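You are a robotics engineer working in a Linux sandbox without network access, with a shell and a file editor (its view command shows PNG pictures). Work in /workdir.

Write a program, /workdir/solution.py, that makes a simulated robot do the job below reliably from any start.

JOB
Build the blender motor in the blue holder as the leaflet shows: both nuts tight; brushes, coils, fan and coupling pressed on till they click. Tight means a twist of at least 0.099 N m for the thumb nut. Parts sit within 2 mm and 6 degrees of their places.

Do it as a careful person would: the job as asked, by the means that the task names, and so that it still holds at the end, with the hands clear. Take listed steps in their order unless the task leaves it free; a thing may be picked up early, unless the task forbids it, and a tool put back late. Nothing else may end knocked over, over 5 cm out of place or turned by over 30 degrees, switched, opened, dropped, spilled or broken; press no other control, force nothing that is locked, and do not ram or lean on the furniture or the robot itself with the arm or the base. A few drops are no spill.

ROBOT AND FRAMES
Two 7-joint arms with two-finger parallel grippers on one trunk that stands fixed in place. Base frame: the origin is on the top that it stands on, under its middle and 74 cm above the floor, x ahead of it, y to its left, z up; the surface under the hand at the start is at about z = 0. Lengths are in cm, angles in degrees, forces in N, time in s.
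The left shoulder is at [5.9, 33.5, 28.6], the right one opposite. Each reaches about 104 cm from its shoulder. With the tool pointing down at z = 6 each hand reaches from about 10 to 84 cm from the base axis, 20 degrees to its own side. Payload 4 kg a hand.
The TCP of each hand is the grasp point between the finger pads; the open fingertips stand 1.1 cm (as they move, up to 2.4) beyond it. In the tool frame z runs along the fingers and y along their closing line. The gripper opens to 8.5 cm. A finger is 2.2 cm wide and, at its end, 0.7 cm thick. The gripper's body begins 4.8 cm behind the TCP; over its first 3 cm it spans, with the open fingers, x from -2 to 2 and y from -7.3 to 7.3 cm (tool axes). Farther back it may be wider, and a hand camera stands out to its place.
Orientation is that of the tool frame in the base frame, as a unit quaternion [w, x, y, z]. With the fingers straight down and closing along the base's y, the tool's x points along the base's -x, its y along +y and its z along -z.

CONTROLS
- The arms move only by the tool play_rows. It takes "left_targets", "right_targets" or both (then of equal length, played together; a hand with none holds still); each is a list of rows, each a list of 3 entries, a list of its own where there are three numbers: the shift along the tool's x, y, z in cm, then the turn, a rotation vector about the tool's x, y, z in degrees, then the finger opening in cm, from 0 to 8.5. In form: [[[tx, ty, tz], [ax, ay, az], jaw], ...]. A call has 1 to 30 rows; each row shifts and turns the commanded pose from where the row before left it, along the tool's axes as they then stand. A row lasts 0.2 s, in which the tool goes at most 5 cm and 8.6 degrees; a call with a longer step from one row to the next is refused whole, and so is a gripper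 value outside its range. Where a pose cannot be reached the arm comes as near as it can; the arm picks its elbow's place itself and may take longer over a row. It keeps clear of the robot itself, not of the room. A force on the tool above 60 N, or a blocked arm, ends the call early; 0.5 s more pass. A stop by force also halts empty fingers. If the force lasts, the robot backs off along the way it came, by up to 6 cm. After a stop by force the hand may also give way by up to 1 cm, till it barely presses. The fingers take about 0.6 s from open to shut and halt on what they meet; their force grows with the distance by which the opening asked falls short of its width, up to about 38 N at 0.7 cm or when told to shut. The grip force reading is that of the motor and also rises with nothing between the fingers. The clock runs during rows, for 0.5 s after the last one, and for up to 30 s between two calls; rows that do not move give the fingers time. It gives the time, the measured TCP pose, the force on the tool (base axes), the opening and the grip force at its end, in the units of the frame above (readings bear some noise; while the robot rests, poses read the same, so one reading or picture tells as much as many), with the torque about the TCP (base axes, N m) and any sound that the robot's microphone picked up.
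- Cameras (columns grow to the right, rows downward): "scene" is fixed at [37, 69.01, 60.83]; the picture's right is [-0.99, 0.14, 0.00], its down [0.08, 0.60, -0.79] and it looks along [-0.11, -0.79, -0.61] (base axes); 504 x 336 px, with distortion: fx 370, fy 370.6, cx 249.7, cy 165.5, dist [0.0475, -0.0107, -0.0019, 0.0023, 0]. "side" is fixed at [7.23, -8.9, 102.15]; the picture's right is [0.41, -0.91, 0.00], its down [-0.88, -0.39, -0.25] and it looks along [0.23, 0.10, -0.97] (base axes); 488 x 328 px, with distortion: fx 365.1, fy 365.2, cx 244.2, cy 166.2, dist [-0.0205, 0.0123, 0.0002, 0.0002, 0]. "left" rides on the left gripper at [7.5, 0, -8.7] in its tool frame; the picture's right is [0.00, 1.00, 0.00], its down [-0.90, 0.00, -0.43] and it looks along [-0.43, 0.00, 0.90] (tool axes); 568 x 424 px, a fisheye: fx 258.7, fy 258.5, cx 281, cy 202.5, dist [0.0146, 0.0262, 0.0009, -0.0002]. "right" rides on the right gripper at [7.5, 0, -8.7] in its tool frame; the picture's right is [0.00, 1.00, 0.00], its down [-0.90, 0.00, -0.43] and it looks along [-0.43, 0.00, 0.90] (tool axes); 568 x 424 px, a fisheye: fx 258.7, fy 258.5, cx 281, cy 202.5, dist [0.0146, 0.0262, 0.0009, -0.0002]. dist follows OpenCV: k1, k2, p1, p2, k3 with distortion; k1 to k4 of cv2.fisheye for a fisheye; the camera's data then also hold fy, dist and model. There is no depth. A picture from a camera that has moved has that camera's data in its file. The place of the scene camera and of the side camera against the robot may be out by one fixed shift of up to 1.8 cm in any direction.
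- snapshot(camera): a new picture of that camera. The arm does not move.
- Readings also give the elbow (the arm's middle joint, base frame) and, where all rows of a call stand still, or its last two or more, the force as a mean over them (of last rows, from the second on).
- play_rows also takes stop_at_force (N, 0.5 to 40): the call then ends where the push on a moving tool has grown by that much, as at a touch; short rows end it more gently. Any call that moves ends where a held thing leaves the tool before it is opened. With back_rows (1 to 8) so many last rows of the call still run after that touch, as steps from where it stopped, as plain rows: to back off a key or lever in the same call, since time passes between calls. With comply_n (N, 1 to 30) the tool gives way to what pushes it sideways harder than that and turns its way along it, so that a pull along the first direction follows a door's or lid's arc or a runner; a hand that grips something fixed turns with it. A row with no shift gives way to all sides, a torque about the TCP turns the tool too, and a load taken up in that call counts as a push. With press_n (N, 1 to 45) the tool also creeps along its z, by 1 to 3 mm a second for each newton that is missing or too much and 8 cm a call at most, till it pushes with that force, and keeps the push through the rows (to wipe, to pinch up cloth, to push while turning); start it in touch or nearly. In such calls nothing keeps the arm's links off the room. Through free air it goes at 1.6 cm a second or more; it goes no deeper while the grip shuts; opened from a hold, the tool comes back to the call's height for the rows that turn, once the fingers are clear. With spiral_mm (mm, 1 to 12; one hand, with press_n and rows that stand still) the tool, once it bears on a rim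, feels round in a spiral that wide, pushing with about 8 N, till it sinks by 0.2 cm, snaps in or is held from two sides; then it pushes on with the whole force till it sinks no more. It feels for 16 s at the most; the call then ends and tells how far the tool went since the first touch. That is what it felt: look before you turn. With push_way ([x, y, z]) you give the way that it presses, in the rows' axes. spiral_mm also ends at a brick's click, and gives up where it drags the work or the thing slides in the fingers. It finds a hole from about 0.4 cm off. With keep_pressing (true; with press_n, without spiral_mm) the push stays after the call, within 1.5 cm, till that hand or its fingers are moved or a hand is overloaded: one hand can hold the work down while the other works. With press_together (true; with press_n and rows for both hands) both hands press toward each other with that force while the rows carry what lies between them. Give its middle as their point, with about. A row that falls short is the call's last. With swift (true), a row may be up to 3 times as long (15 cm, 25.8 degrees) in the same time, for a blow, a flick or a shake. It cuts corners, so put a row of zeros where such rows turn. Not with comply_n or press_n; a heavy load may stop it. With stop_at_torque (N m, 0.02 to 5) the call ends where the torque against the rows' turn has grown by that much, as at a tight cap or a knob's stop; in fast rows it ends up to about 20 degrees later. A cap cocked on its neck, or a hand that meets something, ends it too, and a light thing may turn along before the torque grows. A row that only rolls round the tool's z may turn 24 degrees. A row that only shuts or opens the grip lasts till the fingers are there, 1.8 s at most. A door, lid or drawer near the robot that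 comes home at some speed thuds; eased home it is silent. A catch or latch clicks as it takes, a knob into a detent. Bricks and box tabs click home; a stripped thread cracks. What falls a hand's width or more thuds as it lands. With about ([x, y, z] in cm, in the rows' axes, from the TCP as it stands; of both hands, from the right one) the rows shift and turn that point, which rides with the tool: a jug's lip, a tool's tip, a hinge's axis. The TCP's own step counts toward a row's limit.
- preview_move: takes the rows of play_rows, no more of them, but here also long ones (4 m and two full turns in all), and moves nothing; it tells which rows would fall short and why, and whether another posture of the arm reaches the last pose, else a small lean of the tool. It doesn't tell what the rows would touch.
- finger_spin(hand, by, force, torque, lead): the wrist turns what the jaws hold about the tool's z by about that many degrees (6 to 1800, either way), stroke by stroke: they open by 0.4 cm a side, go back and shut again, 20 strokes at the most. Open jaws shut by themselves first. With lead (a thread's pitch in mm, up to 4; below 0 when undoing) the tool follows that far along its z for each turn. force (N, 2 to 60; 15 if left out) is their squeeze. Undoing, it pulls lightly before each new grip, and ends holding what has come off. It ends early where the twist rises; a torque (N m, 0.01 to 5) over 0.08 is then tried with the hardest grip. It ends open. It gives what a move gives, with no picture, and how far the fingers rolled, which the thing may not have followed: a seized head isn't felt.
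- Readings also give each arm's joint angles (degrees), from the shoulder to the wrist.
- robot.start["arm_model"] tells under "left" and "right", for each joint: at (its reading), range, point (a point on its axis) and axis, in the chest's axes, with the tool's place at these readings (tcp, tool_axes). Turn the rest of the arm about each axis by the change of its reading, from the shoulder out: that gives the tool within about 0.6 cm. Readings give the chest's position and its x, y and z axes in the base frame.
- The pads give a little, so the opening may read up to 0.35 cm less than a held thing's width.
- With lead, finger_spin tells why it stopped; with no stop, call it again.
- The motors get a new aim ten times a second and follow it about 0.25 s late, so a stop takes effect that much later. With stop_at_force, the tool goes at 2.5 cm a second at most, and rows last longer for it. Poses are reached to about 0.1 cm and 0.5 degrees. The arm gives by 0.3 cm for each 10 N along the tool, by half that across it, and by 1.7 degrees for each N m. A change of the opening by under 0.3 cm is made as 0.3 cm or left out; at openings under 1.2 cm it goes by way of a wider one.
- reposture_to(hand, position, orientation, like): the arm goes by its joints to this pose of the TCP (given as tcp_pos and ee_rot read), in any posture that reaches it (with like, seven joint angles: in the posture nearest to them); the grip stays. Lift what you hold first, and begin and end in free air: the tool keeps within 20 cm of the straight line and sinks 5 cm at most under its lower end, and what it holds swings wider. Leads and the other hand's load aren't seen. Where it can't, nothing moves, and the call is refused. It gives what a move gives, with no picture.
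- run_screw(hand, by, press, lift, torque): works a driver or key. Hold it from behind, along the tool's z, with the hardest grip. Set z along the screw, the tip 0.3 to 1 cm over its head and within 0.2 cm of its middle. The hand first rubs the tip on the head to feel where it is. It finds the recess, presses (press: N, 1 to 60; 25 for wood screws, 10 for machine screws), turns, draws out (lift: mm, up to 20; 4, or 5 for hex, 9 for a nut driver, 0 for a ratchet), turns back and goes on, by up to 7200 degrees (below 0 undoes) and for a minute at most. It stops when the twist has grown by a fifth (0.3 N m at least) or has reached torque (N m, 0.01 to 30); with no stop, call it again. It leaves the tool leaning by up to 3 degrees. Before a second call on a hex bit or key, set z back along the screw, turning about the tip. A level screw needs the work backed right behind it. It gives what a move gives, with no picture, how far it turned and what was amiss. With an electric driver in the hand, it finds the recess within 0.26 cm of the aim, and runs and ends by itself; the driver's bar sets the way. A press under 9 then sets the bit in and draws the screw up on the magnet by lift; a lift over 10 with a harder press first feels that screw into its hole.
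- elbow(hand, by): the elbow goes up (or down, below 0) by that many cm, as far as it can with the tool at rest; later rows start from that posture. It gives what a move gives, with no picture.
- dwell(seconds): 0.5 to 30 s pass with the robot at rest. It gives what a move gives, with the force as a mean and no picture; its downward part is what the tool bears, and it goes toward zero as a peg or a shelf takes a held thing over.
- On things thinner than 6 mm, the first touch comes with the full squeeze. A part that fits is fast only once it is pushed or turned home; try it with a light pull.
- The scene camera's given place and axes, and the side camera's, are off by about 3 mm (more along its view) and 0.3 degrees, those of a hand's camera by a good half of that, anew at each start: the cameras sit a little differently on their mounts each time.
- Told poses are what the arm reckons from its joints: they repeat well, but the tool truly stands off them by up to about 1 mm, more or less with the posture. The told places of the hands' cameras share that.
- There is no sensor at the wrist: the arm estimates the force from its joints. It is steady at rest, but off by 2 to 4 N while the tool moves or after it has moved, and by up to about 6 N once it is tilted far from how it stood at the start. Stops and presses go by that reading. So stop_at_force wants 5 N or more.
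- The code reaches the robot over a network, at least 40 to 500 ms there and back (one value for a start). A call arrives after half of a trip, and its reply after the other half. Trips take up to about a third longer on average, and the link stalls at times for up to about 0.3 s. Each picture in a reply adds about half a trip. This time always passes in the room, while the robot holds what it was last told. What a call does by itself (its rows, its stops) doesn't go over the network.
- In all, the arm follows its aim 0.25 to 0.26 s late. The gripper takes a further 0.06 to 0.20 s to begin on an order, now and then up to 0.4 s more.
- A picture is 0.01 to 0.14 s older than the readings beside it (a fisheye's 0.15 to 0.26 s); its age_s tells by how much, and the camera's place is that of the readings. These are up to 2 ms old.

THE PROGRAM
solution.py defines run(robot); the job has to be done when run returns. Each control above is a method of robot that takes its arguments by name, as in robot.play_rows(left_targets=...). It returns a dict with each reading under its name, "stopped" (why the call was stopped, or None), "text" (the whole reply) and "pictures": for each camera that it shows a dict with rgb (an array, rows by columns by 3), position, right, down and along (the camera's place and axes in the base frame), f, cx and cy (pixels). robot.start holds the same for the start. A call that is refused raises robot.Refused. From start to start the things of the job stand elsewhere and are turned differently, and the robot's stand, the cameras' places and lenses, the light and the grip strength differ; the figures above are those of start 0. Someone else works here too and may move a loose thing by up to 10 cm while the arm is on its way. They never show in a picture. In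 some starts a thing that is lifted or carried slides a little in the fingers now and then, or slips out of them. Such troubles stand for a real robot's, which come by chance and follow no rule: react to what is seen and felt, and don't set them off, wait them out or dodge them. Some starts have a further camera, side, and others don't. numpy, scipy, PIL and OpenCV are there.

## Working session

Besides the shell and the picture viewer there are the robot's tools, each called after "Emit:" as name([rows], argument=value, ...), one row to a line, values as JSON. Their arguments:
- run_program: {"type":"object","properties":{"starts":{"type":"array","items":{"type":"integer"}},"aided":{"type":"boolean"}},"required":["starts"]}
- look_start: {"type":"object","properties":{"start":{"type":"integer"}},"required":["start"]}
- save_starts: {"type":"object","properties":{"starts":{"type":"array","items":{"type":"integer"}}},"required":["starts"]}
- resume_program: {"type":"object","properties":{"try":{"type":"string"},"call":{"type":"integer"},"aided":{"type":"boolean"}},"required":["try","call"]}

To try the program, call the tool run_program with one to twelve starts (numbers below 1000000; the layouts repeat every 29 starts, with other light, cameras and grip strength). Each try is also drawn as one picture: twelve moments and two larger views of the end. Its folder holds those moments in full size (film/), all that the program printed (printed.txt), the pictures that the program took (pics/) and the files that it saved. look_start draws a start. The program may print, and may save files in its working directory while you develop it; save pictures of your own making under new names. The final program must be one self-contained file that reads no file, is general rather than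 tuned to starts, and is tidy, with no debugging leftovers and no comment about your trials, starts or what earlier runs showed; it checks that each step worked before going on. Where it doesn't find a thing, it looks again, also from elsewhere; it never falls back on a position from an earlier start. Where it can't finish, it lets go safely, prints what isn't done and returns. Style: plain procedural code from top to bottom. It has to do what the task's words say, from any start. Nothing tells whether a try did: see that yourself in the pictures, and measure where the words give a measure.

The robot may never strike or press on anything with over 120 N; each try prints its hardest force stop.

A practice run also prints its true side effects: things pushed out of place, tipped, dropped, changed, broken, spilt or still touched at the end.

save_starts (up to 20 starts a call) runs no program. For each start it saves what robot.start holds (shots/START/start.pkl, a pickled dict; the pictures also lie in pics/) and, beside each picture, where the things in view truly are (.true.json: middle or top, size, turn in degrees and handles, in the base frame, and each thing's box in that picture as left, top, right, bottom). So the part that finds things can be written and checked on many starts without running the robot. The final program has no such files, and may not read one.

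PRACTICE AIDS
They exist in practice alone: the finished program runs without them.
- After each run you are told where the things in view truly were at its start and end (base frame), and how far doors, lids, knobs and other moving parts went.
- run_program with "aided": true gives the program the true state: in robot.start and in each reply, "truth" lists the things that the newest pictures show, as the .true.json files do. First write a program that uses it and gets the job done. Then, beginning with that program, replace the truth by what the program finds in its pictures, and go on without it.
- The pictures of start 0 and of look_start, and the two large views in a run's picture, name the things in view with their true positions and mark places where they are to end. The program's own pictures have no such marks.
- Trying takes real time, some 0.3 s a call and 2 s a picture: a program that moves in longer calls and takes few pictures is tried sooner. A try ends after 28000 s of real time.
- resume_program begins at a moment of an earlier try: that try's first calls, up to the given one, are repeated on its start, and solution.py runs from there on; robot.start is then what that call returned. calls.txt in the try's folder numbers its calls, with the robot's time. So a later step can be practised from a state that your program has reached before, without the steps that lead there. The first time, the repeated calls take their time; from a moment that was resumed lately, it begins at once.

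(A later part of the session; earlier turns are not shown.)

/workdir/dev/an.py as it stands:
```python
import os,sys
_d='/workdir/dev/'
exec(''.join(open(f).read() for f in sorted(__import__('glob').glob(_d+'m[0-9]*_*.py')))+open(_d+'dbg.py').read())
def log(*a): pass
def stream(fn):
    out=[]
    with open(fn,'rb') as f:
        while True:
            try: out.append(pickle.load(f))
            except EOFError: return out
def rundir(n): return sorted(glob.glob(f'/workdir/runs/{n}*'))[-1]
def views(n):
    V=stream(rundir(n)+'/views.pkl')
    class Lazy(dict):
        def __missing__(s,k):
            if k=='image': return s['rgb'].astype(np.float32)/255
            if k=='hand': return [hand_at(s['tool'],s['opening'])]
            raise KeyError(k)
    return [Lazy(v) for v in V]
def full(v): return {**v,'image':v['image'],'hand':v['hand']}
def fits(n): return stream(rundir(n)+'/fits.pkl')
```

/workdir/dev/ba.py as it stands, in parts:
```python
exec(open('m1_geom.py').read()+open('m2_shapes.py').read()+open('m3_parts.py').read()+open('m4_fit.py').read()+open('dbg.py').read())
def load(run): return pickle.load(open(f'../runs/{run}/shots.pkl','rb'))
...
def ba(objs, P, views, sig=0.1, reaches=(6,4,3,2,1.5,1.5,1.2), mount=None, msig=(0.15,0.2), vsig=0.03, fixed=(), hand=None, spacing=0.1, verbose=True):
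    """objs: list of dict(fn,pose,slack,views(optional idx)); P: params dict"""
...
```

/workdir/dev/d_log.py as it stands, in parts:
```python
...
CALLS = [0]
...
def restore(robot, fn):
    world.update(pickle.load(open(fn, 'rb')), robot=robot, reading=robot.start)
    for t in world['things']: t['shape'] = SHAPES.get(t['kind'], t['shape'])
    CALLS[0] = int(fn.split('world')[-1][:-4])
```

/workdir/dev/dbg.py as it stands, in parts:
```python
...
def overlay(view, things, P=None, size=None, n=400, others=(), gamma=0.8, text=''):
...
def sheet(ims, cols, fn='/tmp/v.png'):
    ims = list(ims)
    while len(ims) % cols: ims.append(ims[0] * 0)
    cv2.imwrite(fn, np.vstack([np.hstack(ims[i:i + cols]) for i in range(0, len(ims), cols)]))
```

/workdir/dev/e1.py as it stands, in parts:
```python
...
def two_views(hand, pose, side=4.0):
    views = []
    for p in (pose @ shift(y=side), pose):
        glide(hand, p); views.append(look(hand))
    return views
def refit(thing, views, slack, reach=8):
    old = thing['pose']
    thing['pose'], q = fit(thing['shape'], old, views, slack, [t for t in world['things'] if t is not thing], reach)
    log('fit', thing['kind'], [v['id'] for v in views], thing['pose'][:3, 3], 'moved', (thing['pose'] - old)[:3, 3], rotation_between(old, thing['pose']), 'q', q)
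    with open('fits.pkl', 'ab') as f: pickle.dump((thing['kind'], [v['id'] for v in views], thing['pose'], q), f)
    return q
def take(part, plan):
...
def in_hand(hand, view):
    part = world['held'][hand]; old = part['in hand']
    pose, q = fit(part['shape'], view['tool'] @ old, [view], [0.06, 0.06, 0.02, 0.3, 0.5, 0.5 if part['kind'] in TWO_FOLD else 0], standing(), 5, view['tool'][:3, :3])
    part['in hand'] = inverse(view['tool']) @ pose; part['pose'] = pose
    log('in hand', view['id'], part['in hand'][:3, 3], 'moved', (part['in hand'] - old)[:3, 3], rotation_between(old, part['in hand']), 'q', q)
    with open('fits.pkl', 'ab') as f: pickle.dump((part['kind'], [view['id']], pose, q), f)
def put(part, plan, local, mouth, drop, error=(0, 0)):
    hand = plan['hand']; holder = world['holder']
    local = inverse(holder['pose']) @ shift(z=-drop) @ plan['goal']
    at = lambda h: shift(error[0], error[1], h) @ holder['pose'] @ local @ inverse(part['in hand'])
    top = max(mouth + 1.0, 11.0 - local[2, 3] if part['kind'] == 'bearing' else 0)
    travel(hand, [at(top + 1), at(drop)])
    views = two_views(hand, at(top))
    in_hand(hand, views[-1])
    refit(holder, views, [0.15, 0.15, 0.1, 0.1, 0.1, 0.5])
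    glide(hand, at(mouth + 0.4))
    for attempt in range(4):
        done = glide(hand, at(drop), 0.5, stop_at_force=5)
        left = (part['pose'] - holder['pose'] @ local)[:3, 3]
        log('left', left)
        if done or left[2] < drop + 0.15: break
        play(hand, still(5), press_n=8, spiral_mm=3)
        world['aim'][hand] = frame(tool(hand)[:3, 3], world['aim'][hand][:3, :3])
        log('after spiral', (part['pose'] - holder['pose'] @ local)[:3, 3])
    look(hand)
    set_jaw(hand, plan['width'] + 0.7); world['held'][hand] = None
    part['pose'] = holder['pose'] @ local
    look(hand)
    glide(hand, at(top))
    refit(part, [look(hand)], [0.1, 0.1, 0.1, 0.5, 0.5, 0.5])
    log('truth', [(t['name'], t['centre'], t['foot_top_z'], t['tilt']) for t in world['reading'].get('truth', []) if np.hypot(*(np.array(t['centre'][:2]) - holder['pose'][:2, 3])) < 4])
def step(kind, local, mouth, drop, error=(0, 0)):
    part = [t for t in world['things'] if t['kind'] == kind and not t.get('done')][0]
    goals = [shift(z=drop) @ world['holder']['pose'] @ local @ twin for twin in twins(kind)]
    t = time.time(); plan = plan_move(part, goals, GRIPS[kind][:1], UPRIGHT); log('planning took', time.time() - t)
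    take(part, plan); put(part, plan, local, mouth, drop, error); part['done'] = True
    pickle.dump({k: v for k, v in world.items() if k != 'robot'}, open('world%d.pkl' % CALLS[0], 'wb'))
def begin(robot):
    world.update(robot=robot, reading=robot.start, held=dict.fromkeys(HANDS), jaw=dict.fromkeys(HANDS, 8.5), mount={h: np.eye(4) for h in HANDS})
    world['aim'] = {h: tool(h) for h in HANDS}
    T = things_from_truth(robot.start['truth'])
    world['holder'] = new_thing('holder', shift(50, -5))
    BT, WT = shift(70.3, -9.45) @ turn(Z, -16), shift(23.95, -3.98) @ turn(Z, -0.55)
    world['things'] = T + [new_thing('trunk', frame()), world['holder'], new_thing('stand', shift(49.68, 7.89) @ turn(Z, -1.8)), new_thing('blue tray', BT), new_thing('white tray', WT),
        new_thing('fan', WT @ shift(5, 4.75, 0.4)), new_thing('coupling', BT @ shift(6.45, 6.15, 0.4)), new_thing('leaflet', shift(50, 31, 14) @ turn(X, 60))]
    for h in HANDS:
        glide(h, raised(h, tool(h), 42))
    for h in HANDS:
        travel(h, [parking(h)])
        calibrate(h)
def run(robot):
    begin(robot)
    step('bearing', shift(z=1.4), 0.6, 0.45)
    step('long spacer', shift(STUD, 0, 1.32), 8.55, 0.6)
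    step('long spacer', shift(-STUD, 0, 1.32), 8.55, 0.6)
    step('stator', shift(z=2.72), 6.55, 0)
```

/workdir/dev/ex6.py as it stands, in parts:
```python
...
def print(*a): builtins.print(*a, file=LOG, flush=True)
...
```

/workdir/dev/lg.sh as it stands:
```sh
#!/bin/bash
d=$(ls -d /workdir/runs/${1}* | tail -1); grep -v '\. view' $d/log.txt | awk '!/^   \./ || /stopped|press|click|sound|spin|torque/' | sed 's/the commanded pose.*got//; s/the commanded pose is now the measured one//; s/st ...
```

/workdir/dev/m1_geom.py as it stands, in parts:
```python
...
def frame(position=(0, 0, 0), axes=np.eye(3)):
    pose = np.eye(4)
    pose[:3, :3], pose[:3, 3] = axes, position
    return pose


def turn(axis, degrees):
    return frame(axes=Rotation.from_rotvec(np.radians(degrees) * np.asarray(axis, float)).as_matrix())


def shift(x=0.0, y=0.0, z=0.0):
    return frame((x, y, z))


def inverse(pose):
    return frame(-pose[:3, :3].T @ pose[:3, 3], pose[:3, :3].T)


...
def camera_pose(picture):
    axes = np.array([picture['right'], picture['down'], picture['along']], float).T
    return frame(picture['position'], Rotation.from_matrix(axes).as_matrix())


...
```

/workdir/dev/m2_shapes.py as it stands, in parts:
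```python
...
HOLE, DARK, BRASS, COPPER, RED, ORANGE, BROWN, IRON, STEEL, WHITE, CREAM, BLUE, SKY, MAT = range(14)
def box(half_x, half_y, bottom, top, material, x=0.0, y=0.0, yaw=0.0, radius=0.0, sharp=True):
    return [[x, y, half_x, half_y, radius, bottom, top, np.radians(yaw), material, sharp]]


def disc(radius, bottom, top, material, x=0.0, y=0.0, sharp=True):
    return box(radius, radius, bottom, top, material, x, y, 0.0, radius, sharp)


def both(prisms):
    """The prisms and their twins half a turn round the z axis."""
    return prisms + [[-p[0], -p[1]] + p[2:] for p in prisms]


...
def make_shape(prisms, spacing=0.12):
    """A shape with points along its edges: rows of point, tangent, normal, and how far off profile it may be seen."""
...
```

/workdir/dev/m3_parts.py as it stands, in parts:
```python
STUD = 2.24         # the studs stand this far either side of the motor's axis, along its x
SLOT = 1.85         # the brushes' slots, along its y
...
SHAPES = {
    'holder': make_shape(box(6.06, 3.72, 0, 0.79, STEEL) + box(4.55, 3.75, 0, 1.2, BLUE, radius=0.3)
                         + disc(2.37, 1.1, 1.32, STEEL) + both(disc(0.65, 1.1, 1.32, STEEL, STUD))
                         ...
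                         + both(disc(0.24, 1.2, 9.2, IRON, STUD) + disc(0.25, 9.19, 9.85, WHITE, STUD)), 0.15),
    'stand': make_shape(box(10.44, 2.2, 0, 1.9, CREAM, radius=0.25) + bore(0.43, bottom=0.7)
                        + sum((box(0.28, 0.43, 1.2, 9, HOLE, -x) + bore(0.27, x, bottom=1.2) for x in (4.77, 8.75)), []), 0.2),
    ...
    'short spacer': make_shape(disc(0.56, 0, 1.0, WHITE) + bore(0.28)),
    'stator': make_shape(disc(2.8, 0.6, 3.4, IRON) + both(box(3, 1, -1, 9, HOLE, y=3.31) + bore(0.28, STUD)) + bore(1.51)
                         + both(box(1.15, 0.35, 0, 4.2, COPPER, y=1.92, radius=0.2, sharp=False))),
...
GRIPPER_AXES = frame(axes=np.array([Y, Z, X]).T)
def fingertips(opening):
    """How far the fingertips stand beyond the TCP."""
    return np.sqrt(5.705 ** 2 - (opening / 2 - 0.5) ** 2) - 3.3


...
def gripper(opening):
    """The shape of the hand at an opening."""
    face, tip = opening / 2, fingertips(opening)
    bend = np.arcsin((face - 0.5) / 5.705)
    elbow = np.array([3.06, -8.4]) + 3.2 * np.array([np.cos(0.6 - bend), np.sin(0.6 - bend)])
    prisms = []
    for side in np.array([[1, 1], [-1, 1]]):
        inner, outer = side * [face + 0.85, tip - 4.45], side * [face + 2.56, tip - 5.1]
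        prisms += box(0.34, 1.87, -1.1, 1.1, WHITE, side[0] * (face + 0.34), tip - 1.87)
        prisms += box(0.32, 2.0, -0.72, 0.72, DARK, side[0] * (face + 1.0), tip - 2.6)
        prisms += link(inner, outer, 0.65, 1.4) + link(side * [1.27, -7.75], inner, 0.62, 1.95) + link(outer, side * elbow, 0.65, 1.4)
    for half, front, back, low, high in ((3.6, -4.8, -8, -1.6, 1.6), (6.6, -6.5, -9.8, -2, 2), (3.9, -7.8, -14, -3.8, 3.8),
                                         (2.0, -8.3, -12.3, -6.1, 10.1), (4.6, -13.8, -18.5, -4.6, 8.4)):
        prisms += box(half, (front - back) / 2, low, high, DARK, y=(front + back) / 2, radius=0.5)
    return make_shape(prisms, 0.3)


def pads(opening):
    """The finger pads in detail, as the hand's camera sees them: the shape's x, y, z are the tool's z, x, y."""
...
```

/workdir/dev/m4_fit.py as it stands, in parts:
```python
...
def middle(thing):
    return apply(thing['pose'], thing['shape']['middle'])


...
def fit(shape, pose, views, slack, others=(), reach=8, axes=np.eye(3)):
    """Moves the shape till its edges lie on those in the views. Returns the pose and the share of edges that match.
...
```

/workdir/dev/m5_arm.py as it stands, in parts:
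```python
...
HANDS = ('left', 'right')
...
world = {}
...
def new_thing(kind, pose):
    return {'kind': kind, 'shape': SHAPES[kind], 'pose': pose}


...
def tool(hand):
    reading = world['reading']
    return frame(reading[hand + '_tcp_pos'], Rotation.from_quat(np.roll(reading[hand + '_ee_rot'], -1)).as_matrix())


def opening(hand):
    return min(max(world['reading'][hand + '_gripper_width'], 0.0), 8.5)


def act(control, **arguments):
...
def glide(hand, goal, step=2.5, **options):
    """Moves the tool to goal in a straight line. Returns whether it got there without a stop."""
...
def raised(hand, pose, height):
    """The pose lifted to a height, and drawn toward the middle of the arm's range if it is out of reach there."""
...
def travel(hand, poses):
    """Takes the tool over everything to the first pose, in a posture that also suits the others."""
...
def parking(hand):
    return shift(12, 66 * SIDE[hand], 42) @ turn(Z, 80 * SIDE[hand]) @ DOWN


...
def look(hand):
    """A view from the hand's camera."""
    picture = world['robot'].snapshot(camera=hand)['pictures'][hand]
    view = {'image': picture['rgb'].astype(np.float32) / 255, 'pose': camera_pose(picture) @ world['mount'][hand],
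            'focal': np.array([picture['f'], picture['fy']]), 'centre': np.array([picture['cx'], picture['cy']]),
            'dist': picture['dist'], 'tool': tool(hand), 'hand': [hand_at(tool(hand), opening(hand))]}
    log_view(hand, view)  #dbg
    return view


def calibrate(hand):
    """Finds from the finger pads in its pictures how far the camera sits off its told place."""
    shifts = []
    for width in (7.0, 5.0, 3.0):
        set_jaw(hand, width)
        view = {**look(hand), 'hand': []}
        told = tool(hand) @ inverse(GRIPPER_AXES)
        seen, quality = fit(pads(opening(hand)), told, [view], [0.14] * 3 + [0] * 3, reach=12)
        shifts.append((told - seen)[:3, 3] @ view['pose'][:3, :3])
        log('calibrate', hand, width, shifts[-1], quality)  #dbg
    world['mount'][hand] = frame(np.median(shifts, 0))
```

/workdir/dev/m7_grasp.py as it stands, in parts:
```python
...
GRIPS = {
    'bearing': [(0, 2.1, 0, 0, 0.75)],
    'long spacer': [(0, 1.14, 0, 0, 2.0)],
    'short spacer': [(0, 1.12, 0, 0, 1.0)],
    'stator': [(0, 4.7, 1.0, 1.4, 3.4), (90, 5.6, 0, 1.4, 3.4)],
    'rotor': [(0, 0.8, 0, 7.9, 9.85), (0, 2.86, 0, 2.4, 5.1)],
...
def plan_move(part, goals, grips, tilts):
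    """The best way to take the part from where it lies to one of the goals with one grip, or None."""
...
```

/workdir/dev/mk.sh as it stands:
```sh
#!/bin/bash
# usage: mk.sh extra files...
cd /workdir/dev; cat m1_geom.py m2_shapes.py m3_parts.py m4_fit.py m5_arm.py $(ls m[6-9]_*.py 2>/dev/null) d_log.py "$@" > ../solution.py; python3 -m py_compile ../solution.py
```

```bash
cd /workdir/dev; python3 - <<'E'
import re
s=open('m3_parts.py').read()
s=s.replace("np.sqrt(5.705 ** 2 - (opening / 2 - 0.5) ** 2) - 3.3","np.sqrt(5.85 ** 2 - (opening / 2 - 0.5) ** 2) - 3.43").replace("/ 5.705)","/ 5.85)")
s=s.replace("disc(2.8, 0.6, 3.4, IRON)","disc(2.8, 0.8, 3.4, IRON)")
open('m3_parts.py','w').write(s)
s=open('m5_arm.py').read()
s=s.replace("'pose': camera_pose(picture) @ world['mount'][hand],","'pose': tool(hand) @ world['mount'][hand],")
a=s.index("def calibrate")
s=s[:a]+'''def calibrate(hand, views):
    """Finds from the finger pads in its pictures how far the camera sits off its told place, and puts the views right."""
    offsets = []
    for view in views:
        told, bare = view['tool'] @ inverse(GRIPPER_AXES), {**view, 'hand': []}
        trials = [fit(pads(view['opening']), frame(depth * view['pose'][:3, 2]) @ told, [bare], [0.14] * 3 + [0] * 3, reach=12) for depth in (-0.3, 0, 0.3)]
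        seen, quality = max(trials, key=lambda trial: trial[1])
        offsets.append((told - seen)[:3, 3] @ view['tool'][:3, :3])
        log('calibrate', hand, offsets[-1], quality)  #dbg
    world['mount'][hand] = frame(np.median(offsets, 0)) @ world['mount'][hand]
    for view in views:
        view['pose'] = view['tool'] @ world['mount'][hand]
'''
s=s.replace("'tool': tool(hand), 'hand':","'tool': tool(hand), 'opening': opening(hand), 'hand':")
open('m5_arm.py','w').write(s)
E
cat > b7.py <<'E'
exec(open('ba.py').read()); exec(open('an.py').read())
NOM=frame([7.51,0,-8.74],np.array([[0,1,0],[-0.9,0,-0.43],[-0.43,0,0.9]]).T); NOM[:3,:3]=Rotation.from_matrix(NOM[:3,:3]).as_matrix()
A=[full(v) for v in views('011')]; B=[full(v) for v in views('012')]
world['mount']={h:NOM for h in HANDS}
for v in A+B: v['pose']=v['tool']@NOM
for h in HANDS: calibrate(h,[v for v in A[:6] if v['side']==h][:2]); print(world['mount'][h][:3,3]-NOM[:3,3])
for v in A+B: v['pose']=v['tool']@world['mount'][v['side']]
def holder(p):
    return (box(p['bx'], p['by'], 0, p['bz'], STEEL) + box(p['px'], p['py'], 0, p['pz'], BLUE, radius=0.3)
      + disc(p['dr'], 0.7, p['dz'], STEEL) + both(disc(p['er'], 0.7, p['dz'], STEEL, p['s']))
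      + disc(p['cr'], 1.0, p['cz'], STEEL, sharp=False) + disc(1.09, 1.1, 9, HOLE, sharp=False)
      + both(disc(p['r1'], 1.0, p['z1'], IRON, p['s']) + disc(p['r2'], p['z1']-0.01, p['z2'], WHITE, p['s'])))
P=dict(bx=6.06,by=3.72,bz=0.79,px=4.55,py=3.75,pz=1.2,dr=2.37,dz=1.3,er=0.65,s=2.24,cr=1.38,cz=1.9,r1=0.24,z1=9.2,r2=0.25,z2=9.85)
if __name__=='__main__':
    V=[v for v in A if v['side']=='right' and np.hypot(*(v['tool'][:2,3]-[50,-5]))<6]+[A[i] for i in (6,7,15,16,24,25)]
    for v in V: v['hand']=v['hand']+[new_thing(k,p) for k,p in v['things'] if k not in('holder','leaflet','trunk')]
    O=[dict(fn=holder,pose=shift(50,-5,0),slack=[0.2,0.2,0.1,0.1,0.1,0.5])]
    P,M=ba(O,P,V,sig=0.15,reaches=(4,3,2,1.5,1.5),msig=(0.01,0.2),vsig=0.02,fixed=('cr','cz'))
    sheet([overlay(V[i],O,np.array([50,-5,z]),s,520) for i,z,s in ((0,1,14),(1,1,14),(4,1,8),(5,8,8),(10,1,14),(15,3,16))],3)
E
python3 b7.py
```

```text
[ 0.292  0.066 -0.329]
[ 0.019 -0.117 -0.25 ]
n 23863 med res 0.281
bx=6.110(5) by=3.774(3) bz=0.199(9) px=4.608(4) py=3.784(3) pz=0.565(7) dr=2.391(3) dz=1.333(13) er=0.609(4) s=2.260(2) r1=0.239(1) z1=8.639(12) r2=0.255(2) z2=9.213(10)
pose [49.996 -5.014  0.524] yaw -0.04 z axis [-0.001 -0.001  1.   ]
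mount [ 0.009 -0.002  0.005] [-0.003 -0.103  0.154] view shifts rms [0.019 0.014 0.014]
```

View /tmp/v.png

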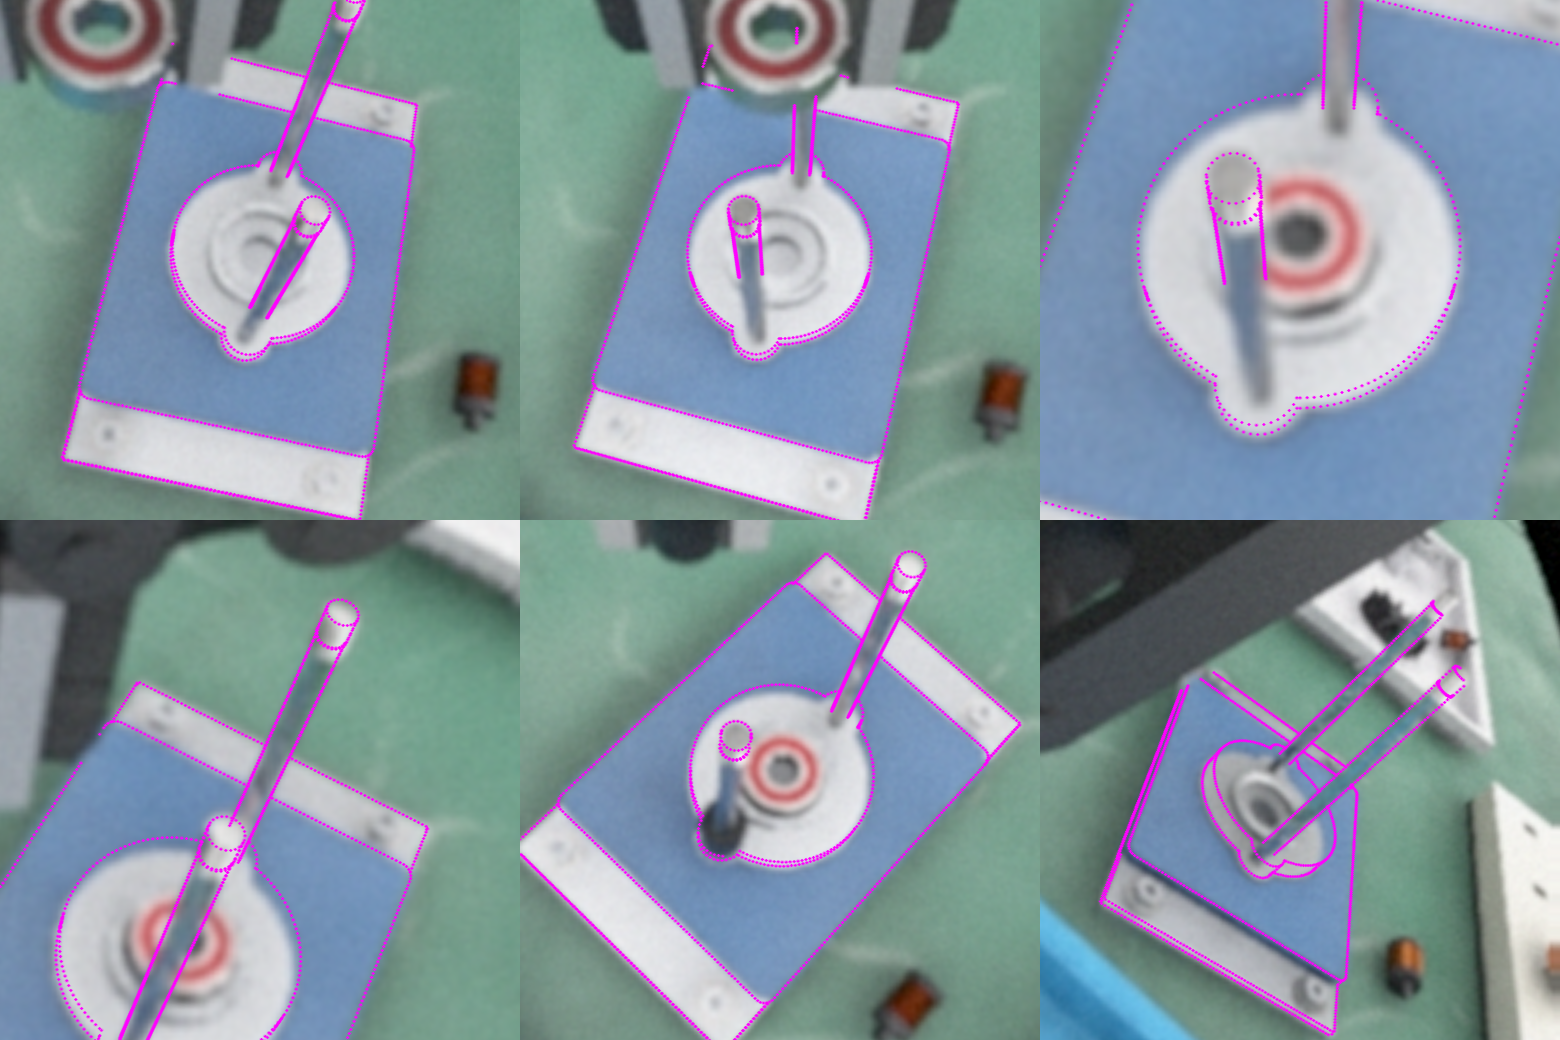

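```bash
cd /workdir/dev; sed -i 's/^P=dict(bx.*/P=dict(bx=6.11,by=3.77,bz=0.72,px=4.6,py=3.78,pz=1.09,dr=2.39,dz=1.13,er=0.61,s=2.25,cr=1.38,cz=1.7,r1=0.24,z1=9.16,r2=0.25,z2=9.75)/; s/slack=\[0.2,0.2,0.1,/slack=[0.2,0.2,0.0001,/; s/fixed=(.cr.,.cz.)/fixed=("cr","cz")/' b7.py; sed -i "s/disc(p\['dr'\], 0.7, p\['dz'\], STEEL) + both(disc(p\['er'\], 0.7, p\['dz'\], STEEL/disc(p['dr'], 0.7, p['pz']+0.001, STEEL) + both(disc(p['er'], 0.7, p['pz']+0.001, STEEL/" b7.py; python3 b7.py
```

```text
[ 0.292  0.066 -0.329]
[ 0.019 -0.117 -0.25 ]
n 23180 med res 0.268
bx=6.161(4) by=3.780(3) bz=0.503(9) px=4.602(3) py=3.795(3) pz=1.012(9) dr=2.403(2) dz=1.130(150) er=0.631(5) s=2.272(2) r1=0.240(1) z1=8.898(12) r2=0.258(2) z2=9.650(10)
pose [49.982 -4.985  0.   ] yaw 0.07 z axis [-0.002 -0.004  1.   ]
mount [ 0.001 -0.012  0.016] [ 0.145 -0.12   0.062] view shifts rms [0.013 0.016 0.022]
```

View /tmp/v.png

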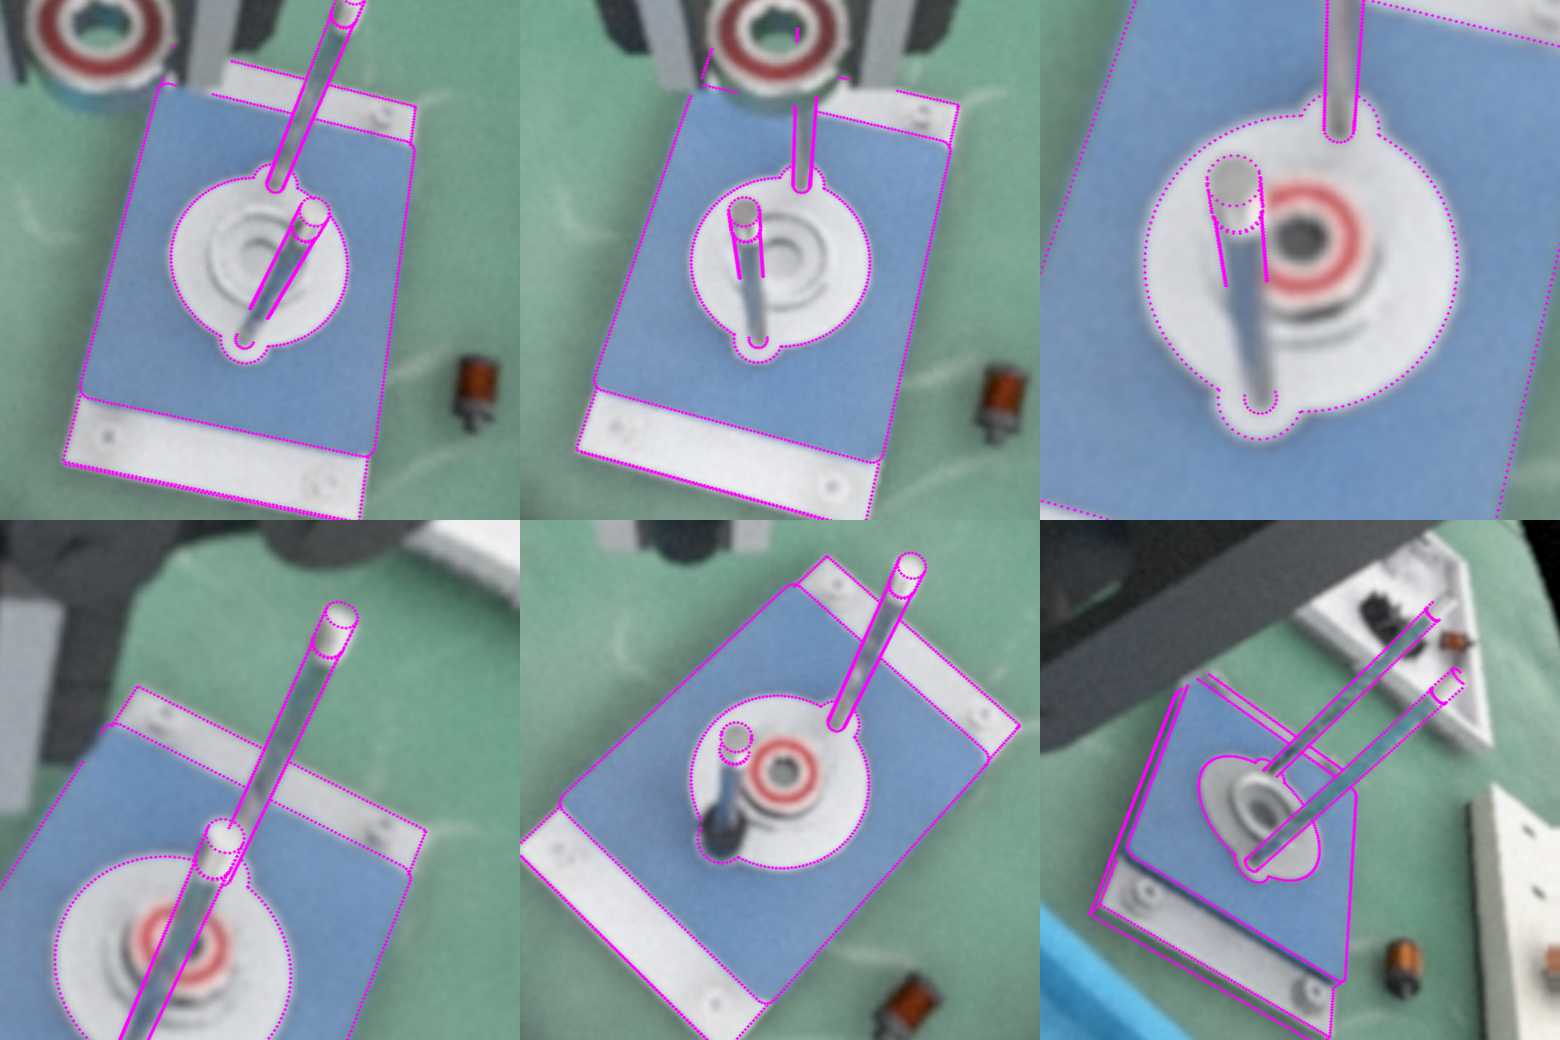

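```bash
cd /workdir/dev; python3 - <<'E'
s=open('m3_parts.py').read()
a=s.index("    'holder':"); b=s.index("    'stand':")
s=s[:a]+"""    'holder': make_shape(box(6.12, 3.76, 0, 0.6, STEEL) + box(4.57, 3.77, 0, 1.1, BLUE, radius=0.3)
                         + disc(2.39, 0.7, 1.1, STEEL) + both(disc(0.63, 0.7, 1.1, STEEL, STUD))
                         + disc(1.38, 1.0, 1.65, STEEL, sharp=False) + disc(1.09, 1.1, 9, HOLE, sharp=False)
                         + both(disc(0.24, 1.0, 9.0, IRON, STUD) + disc(0.255, 9.0, 9.75, WHITE, STUD)), 0.15),
"""+s[b:]
s=s.replace("STUD = 2.24 ","STUD = 2.25 ")
open('m3_parts.py','w').write(s)
s=open('e1.py').read()
s=s.replace("mount={h: np.eye(4) for h in HANDS})","mount={})\n    for h in HANDS: world['mount'][h] = inverse(tool(h)) @ camera_pose(robot.start['pictures'][h])")
s=s.replace("""    for h in HANDS:
        glide(h, raised(h, tool(h), 42))
    for h in HANDS:
        travel(h, [parking(h)])
        calibrate(h)
""","""    for h in HANDS:
        v = [look(h)]
        glide(h, raised(h, tool(h), 42))
        calibrate(h, v + [look(h)])
    for h in HANDS:
        travel(h, [parking(h)])
""")
s=s.replace("    log('truth', [(t['name'], t['centre'], t['foot_top_z'], t['tilt']) for t in world['reading'].get('truth', []) if np.hypot(*(np.array(t['centre'][:2]) - holder['pose'][:2, 3])) < 4])","    log_truth(part)")
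s=s.replace("def step(","""def log_truth(part):
    T = world['reading'].get('truth', [])
    if T:
        t = min(T, key=lambda t: np.linalg.norm(t['centre'] - middle(part)) + 3 * (part['kind'].split()[-1] not in t['name']))
        log('truth', t)
def step(""")
s=s[:s.index("def run(robot)")]+"""def run(robot):
    begin(robot)
    step('bearing', shift(z=1.1), 0.6, 0.45)
    step('long spacer', shift(STUD, 0, 1.1), 8.65, 0.6)
    step('long spacer', shift(-STUD, 0, 1.1), 8.65, 0.6)
    step('stator', shift(z=2.3), 6.65, 0)
    step('short spacer', shift(STUD, 0, 5.7), 4.05, 0)
    step('short spacer', shift(-STUD, 0, 5.7), 4.05, 0)
    step('rotor', shift(z=0.8), 9.2, 0)
    step('plate', shift(z=6.7), 6.1, 0)
"""
open('e1.py','w').write(s)
E
./mk.sh e1.py
```

```text
(no output)
```

Emit:
run_program(starts=[11], aided=true)

```text
start 11: the program ran to its end; ended at 337 s after 217 calls; force stops 0; side effects: none; picture: runs/013_start11/film.png
truly, at the start (base frame, cm): wound stator middle [19.0, -8.7, 2.5], turned -1.0 degrees; wound rotor middle [49.7, 7.9, 6.7], turned -2.0 degrees; brush plate middle [29.0, -8.8, 1.3], turned -1.0 degrees; bridge bracket middle [19.1, 0.8, 1.6], turned -1.0 degrees; shaft bearing middle [62.3, -13.7, 0.8], turned -16.0 degrees; long spacer middle [68.6, -15.5, 1.4], turned -16.0 degrees; short spacer middle [74.8, -17.3, 0.9], turned -16.0 degrees; shaft bearing middle [64.0, -7.7, 0.8], turned -16.0 degrees; long spacer middle [70.3, -9.5, 1.4], turned -16.0 degrees; short spacer middle [76.5, -11.3, 0.9], turned -16.0 degrees; thumb nut middle [65.8, -1.7, 1.1], turned -16.0 degrees; carbon brush middle [28.1, 25.1, 0.6], turned 63.0 degrees; choke coil middle [26.2, 5.2, 1.4], turned -105.0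 degrees; thumb nut middle [72.0, -3.5, 1.1], turned -16.0 degrees; carbon brush middle [69.8, 7.4, 0.6], turned -95.0 degrees; choke coil middle [52.3, 1.5, 0.6], turned -1.0 degrees
truly, at the end (base frame, cm): wound stator middle [50.0, -5.1, 4.4], turned 0.0 degrees; wound rotor middle [50.1, -5.1, 6.8], turned -15.0 degrees; brush plate middle [50.0, -5.0, 6.9], turned 0.0 degrees; bridge bracket middle [19.1, 0.8, 1.6], turned -1.0 degrees; shaft bearing middle [50.0, -5.0, 1.5], turned -30.0 degrees; long spacer middle [52.2, -5.0, 2.1], turned -9.0 degrees; short spacer middle [52.3, -5.1, 6.2], turned 60.0 degrees; shaft bearing middle [64.0, -7.7, 0.8], turned -16.0 degrees; long spacer middle [47.8, -5.0, 2.1], turned 1.0 degrees; short spacer middle [47.8, -5.0, 6.2], turned -15.0 degrees; thumb nut middle [65.8, -1.7, 1.1], turned -16.0 degrees; carbon brush middle [28.1, 25.1, 0.6], turned 63.0 degrees; choke coil middle [26.1, 5.2, 1.4], turned -110.0 degrees; thumb nut middle [72.0, -3.5, 1.1], turned -16.0 degrees; carbon brush middle [69.8, 7.4, 0.6], turned -95.0 degrees; choke coil middle [52.3, 1.5, 0.6], turned -1.0 degrees
```

```bash
cd /workdir/dev; ./lg.sh 013 170 | grep -v '^fit [^h].*\[[0-9]*, [0-9]*\] ' | grep -v "planned"; ls ../runs/013*/*.pkl; grep truth ../runs/013*/log.txt | tail -1
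```

```text
calibrate left [ 0.37  0.16 -0.35] 0.767
calibrate left [ 0.37  0.15 -0.36] 0.806
calibrate right [-0.02 -0.18 -0.2 ] 0.748
calibrate right [-0.02 -0.18 -0.21] 0.751
plan bearing ('right', array([1.67, 0.  , 0.  , 0.67]), 'yaws', 29, 15)
fit bearing [4, 5, 6] [ 62.35 -13.66   0.55] moved [0.02 0.   0.06] [-0. -0. -0.] q 0.696
in hand 7 [ 0.03 -0.01  2.58] moved [-0.01 -0.01  0.  ] [-0.01  0.05 -0.  ] q 0.602
in hand 9 [ 0.03 -0.01  2.58] moved [ 0.01  0.   -0.  ] [ 0.   -0.09  0.  ] q 0.737
fit holder [8, 9] [49.99 -5.    0.07] moved [-0.01 -0.    0.07] [0.08 0.05 0.21] q 0.702
left [-0.02 -0.02  0.46]
fit bearing [12] [49.92 -4.97  1.19] moved [-0.07  0.03  0.02] [ 0. -0.  0.] q 0.693
truth {'name': 'shaft bearing', 'centre': [49.9, -5.0, 1.5], 'size': [2.1, 2.1, 0.8], 'yaw': -30.0, 'tilt': 0, 'foot_top_z': [1.1, 1.9]}
plan long spacer ('right', array([1.66, 0.  , 0.  , 0.53]), 'yaws', 14, 30)
fit long spacer [13, 14, 15] [ 68.56 -15.44   0.45] moved [0.   0.   0.02] [ 0. -0.  0.] q 0.692
in hand 16 [ 0.07 -0.01  3.33] moved [-0. -0. -0.] [-0.03  0.07 -0.  ] q 0.471
in hand 18 [ 0.08 -0.02  3.33] moved [ 0.01 -0.01 -0.  ] [-0.04  0.07 -0.  ] q 0.504
fit holder [17, 18] [49.99 -5.03  0.09] moved [-0.   -0.03  0.02] [-0.03  0.01 -0.04] q 0.732
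left [-0.02  0.01  0.53]
fit long spacer [21] [52.19 -4.95  1.21] moved [-0.05  0.08  0.02] [ 0.01 -0.06 -0.01] q 0.718
truth {'name': 'long spacer', 'centre': [52.2, -5.0, 2.1], 'size': [1.1, 1.1, 2.0], 'yaw': -8.0, 'tilt': 0, 'foot_top_z': [1.1, 3.1]}
plan long spacer ('right', array([1.67, 0.  , 0.  , 0.53]), 'yaws', 29, 45)
fit long spacer [22, 23, 24] [70.3  -9.51  0.49] moved [0.01 0.01 0.01] [ 0. -0. -0.] q 0.696
in hand 25 [-0.03  0.03  3.34] moved [-0.01  0.01 -0.  ] [-0.02  0.02 -0.  ] q 0.554
in hand 27 [-0.02 -0.    3.34] moved [ 0.01 -0.03  0.  ] [-0.03  0.04  0.  ] q 0.513
fit holder [26, 27] [49.98 -5.03  0.08] moved [-0.    0.   -0.01] [0.   0.01 0.01] q 0.742
left [ 0.02 -0.01  0.55]
fit long spacer [30] [47.75 -5.06  1.22] moved [ 0.02 -0.03  0.04] [-0.06  0.03  0.01] q 0.642
truth {'name': 'long spacer', 'centre': [47.7, -5.0, 2.1], 'size': [1.1, 1.1, 2.0], 'yaw': 2.0, 'tilt': 0, 'foot_top_z': [1.1, 3.1]}
plan stator ('left', array([0.33, 0.  , 0.  , 1.  ]), 'yaws', -1, 0)
fit stator [31, 32, 33] [19.   -8.7   0.46] moved [ 0.   -0.    0.02] [-0.    0.   -0.03] q 0.677
in hand 34 [ 0.02 -0.    3.27] moved [-0.01 -0.02  0.  ] [-0.06  0.24  0.09] q 0.825
in hand 36 [ 0.02 -0.    3.27] moved [ 0.01 -0.   -0.  ] [-0.02  0.09 -0.  ] q 0.787
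fit holder [35, 36] [50.05 -4.98  0.07] moved [ 0.07  0.05 -0.01] [-0.   -0.02  0.  ] q 0.673
left [-0.02 -0.01  0.  ]
fit stator [39] [50.05 -5.03  2.33] moved [-0.01 -0.05 -0.04] [-0.1   0.26  0.03] q 0.787
truth {'name': 'wound stator', 'centre': [50.0, -5.1, 4.4], 'size': [5.6, 4.8, 4.2], 'yaw': 0.0, 'tilt': 0, 'foot_top_z': [2.3, 6.5]}
plan short spacer ('right', array([0.93, 0.  , 0.  , 0.87]), 'yaws', 14, 90)
fit short spacer [40, 41, 42] [ 74.82 -17.24   0.49] moved [ 0.02 -0.01  0.05] [-0. -0. -0.] q 0.644
in hand 43 [ 0.03 -0.02  2.46] moved [-0.03 -0.03 -0.  ] [ 0.01  0.06 -0.  ] q 0.565
in hand 45 [ 0.04 -0.01  2.46] moved [0.01 0.02 0.  ] [-0.   -0.01  0.  ] q 0.553
fit holder [44, 45] [50.03 -5.08  0.06] moved [-0.03 -0.1  -0.01] [-0.03 -0.02  0.14] q 0.573
left [-0.   -0.02  0.02]
fit short spacer [48] [52.24 -5.06  5.76] moved [-0.03  0.01  0.  ] [ 0.04 -0.05 -0.01] q 0.763
truth {'name': 'short spacer', 'centre': [52.2, -5.1, 6.2], 'size': [1.1, 1.1, 1.0], 'yaw': 60.0, 'tilt': 0, 'foot_top_z': [5.7, 6.7]}
plan short spacer ('right', array([ 4.27, 12.  ,  0.4 ,  0.73]), 'yaws', 29, 30)
fit short spacer [49, 50, 51] [ 76.52 -11.31   0.41] moved [0.   0.   0.01] [-0. -0.  0.] q 0.597
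in hand 52 [-0.49 -0.01  2.62] moved [-0.01 -0.02 -0.  ] [ 0.01 -0.01 -0.  ] q 0.543
in hand 54 [-0.5  -0.01  2.62] moved [-0.01 -0.01 -0.  ] [-0.01  0.    0.  ] q 0.554
fit holder [53, 54] [49.98 -5.03  0.05] moved [-0.05  0.05 -0.01] [0.07 0.04 0.03] q 0.714
left [-0.03 -0.01  0.01]
fit short spacer [57] [47.77 -5.03  5.75] moved [ 0.03  0.03 -0.  ] [-0.   -0.02 -0.  ] q 0.63
truth {'name': 'short spacer', 'centre': [47.8, -5.0, 6.2], 'size': [1.1, 1.1, 1.0], 'yaw': -15.0, 'tilt': 0, 'foot_top_z': [5.7, 6.7]}
plan rotor ('left', array([0.1, 0. , 0. , 1. ]), 'yaws', -32, -45)
fit rotor [58, 59, 60] [49.82  7.85  0.69] moved [-0.   -0.01  0.01] [-0.  0. -0.] q 0.635
in hand 61 [ 0.01 -0.01 10.08] moved [ 0.01 -0.02 -0.01] [-0.11  0.52 -0.  ] q 0.593
in hand 63 [ 0.04 -0.02 10.08] moved [ 0.03 -0.01 -0.  ] [-0.13  0.23 -0.  ] q 0.569
fit holder [62, 63] [50.09 -5.04  0.02] moved [ 0.11 -0.   -0.03] [-0.   -0.11 -0.19] q 0.687
left [ 0.06 -0.05 -0.01]
fit rotor [66] [50.23 -5.06  0.78] moved [ 0.14 -0.02 -0.04] [-0.25  0.11  0.02] q 0.546
truth {'name': 'wound rotor', 'centre': [50.1, -5.1, 6.8], 'size': [2.9, 2.9, 12.0], 'yaw': -15.0, 'tilt': 0, 'foot_top_z': [0.8, 12.8]}
plan plate ('left', array([0.26, 0.  , 0.  , 1.  ]), 'yaws', -1, 0)
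fit plate [67, 68, 69] [29.02 -8.76  1.16] moved [-0.01  0.    0.01] [-0.    0.   -0.04] q 0.767
in hand 70 [-0.01 -0.01  1.71] moved [-0.03 -0.02  0.01] [-0.1   0.14  0.07] q 0.731
in hand 72 [-0.02 -0.01  1.72] moved [-0.01  0.    0.01] [-0.04  0.15  0.02] q 0.725
fit holder [71, 72] [50.08 -4.98  0.01] moved [-0.01  0.06 -0.01] [ 0.14 -0.02  0.03] q 0.617
left [-0.03  0.01  0.05]
fit plate [75] [50.07 -4.97  6.74] moved [0.   0.03 0.03] [ 0.09 -0.09 -0.1 ] q 0.725
truth {'name': 'brush plate', 'centre': [50.0, -5.0, 6.9], 'size': [5.7, 5.7, 0.4], 'yaw': 0.0, 'tilt': 0, 'foot_top_z': [6.7, 7.1]}
../runs/013_start11/fits.pkl
../runs/013_start11/views.pkl
../runs/013_start11/world114.pkl
../runs/013_start11/world140.pkl
../runs/013_start11/world167.pkl
../runs/013_start11/world192.pkl
../runs/013_start11/world217.pkl
../runs/013_start11/world33.pkl
../runs/013_start11/world60.pkl
../runs/013_start11/world87.pkl
truth {'name': 'brush plate', 'centre': [50.0, -5.0, 6.9], 'size': [5.7, 5.7, 0.4], 'yaw': 0.0, 'tilt': 0, 'foot_top_z': [6.7, 7.1]}
```

```bash
cd /workdir/dev; cat > e2.py <<'E'
def save(): pickle.dump({k: v for k, v in world.items() if k != 'robot'}, open('world%d.pkl' % CALLS[0], 'wb'))
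def run(robot):
    restore(robot, '/workdir/runs/013_start11/world217.pkl')
    step('bridge', shift(z=7.1), 4.4, 0)
    step('bearing', shift(z=8.8), 4.0, 0.5)
    part = [t for t in world['things'] if t['kind'] == 'nut'][0]; holder = world['holder']
    goals = [holder['pose'] @ shift(STUD, 0, 9.0) @ turn(Z, a) for a in (0, 180)]
    plan = plan_move(part, goals, GRIPS['nut'], [(0, 0)])
    take(part, plan); hand = plan['hand']
    local = inverse(holder['pose']) @ plan['goal']
    at = lambda h: shift(z=h) @ holder['pose'] @ local @ inverse(part['in hand'])
    travel(hand, [at(4), at(0)])
    views = two_views(hand, at(3.0), 3)
    in_hand(hand, views[-1])
    refit(holder, views, [0.1, 0.1, 0.1, 0.1, 0.1, 0.3])
    glide(hand, at(1.1)); look(hand)
    world['x'] = dict(hand=hand, local=local); save()
    glide(hand, at(0), 0.15, stop_at_force=5)
    log('left', (part['pose'] - holder['pose'] @ local)[:3, 3]); look(hand); log_truth(part)
    save()
    r = act('finger_spin', hand=hand, by=90, lead=0.8, torque=0.13); log(r['text'])
    look(hand); log_truth(part)
E
./mk.sh e1.py e2.py
```

```text
(no output)
```

Emit:
resume_program(try="013_start11", call=217, aided=true)

```text
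start 11: the program ran to its end; ended at 464 s after 77 calls; force stops 0; side effects: mo bearing1 is still touched; picture: runs/014_start11/film.png
truly, at the start (base frame, cm): wound stator middle [19.0, -8.7, 2.5], turned -1.0 degrees; wound rotor middle [49.7, 7.9, 6.7], turned -2.0 degrees; brush plate middle [29.0, -8.8, 1.3], turned -1.0 degrees; bridge bracket middle [19.1, 0.8, 1.6], turned -1.0 degrees; shaft bearing middle [62.3, -13.7, 0.8], turned -16.0 degrees; long spacer middle [68.6, -15.5, 1.4], turned -16.0 degrees; short spacer middle [74.8, -17.3, 0.9], turned -16.0 degrees; shaft bearing middle [64.0, -7.7, 0.8], turned -16.0 degrees; long spacer middle [70.3, -9.5, 1.4], turned -16.0 degrees; short spacer middle [76.5, -11.3, 0.9], turned -16.0 degrees; thumb nut middle [65.8, -1.7, 1.1], turned -16.0 degrees; carbon brush middle [28.1, 25.1, 0.6], turned 63.0 degrees; choke coil middle [26.2, 5.2, 1.4], turned -105.0 degrees; thumb nut middle [72.0, -3.5, 1.1], turned -16.0 degrees; carbon brush middle [69.8, 7.4, 0.6], turned -95.0 degrees; choke coil middle [52.3, 1.5, 0.6], turned -1.0 degrees
truly, at the end (base frame, cm): wound stator middle [50.0, -5.0, 4.4], turned -2.0 degrees; wound rotor middle [49.9, -4.9, 6.8], turned -16.0 degrees; brush plate middle [49.9, -4.9, 6.9], turned -2.0 degrees; bridge bracket middle [49.9, -4.9, 8.3], turned -2.0 degrees; shaft bearing middle [50.0, -5.0, 1.5], turned -32.0 degrees; long spacer middle [52.2, -5.0, 2.2], turned -11.0 degrees; short spacer middle [52.2, -5.1, 6.3], turned 58.0 degrees; shaft bearing middle [49.8, -4.9, 9.4], turned -36.0 degrees; long spacer middle [47.8, -4.9, 2.1], turned -1.0 degrees; short spacer middle [47.7, -4.9, 6.2], turned -16.0 degrees;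 thumb nut middle [52.1, -5.0, 10.2], turned -133.0 degrees; carbon brush middle [28.1, 25.1, 0.6], turned 63.0 degrees; choke coil middle [26.1, 5.2, 1.4], turned -112.0 degrees; thumb nut middle [72.0, -3.5, 1.1], turned -16.0 degrees; carbon brush middle [69.8, 7.4, 0.6], turned -95.0 degrees; choke coil middle [52.3, 1.5, 0.6], turned -1.0 degrees
```

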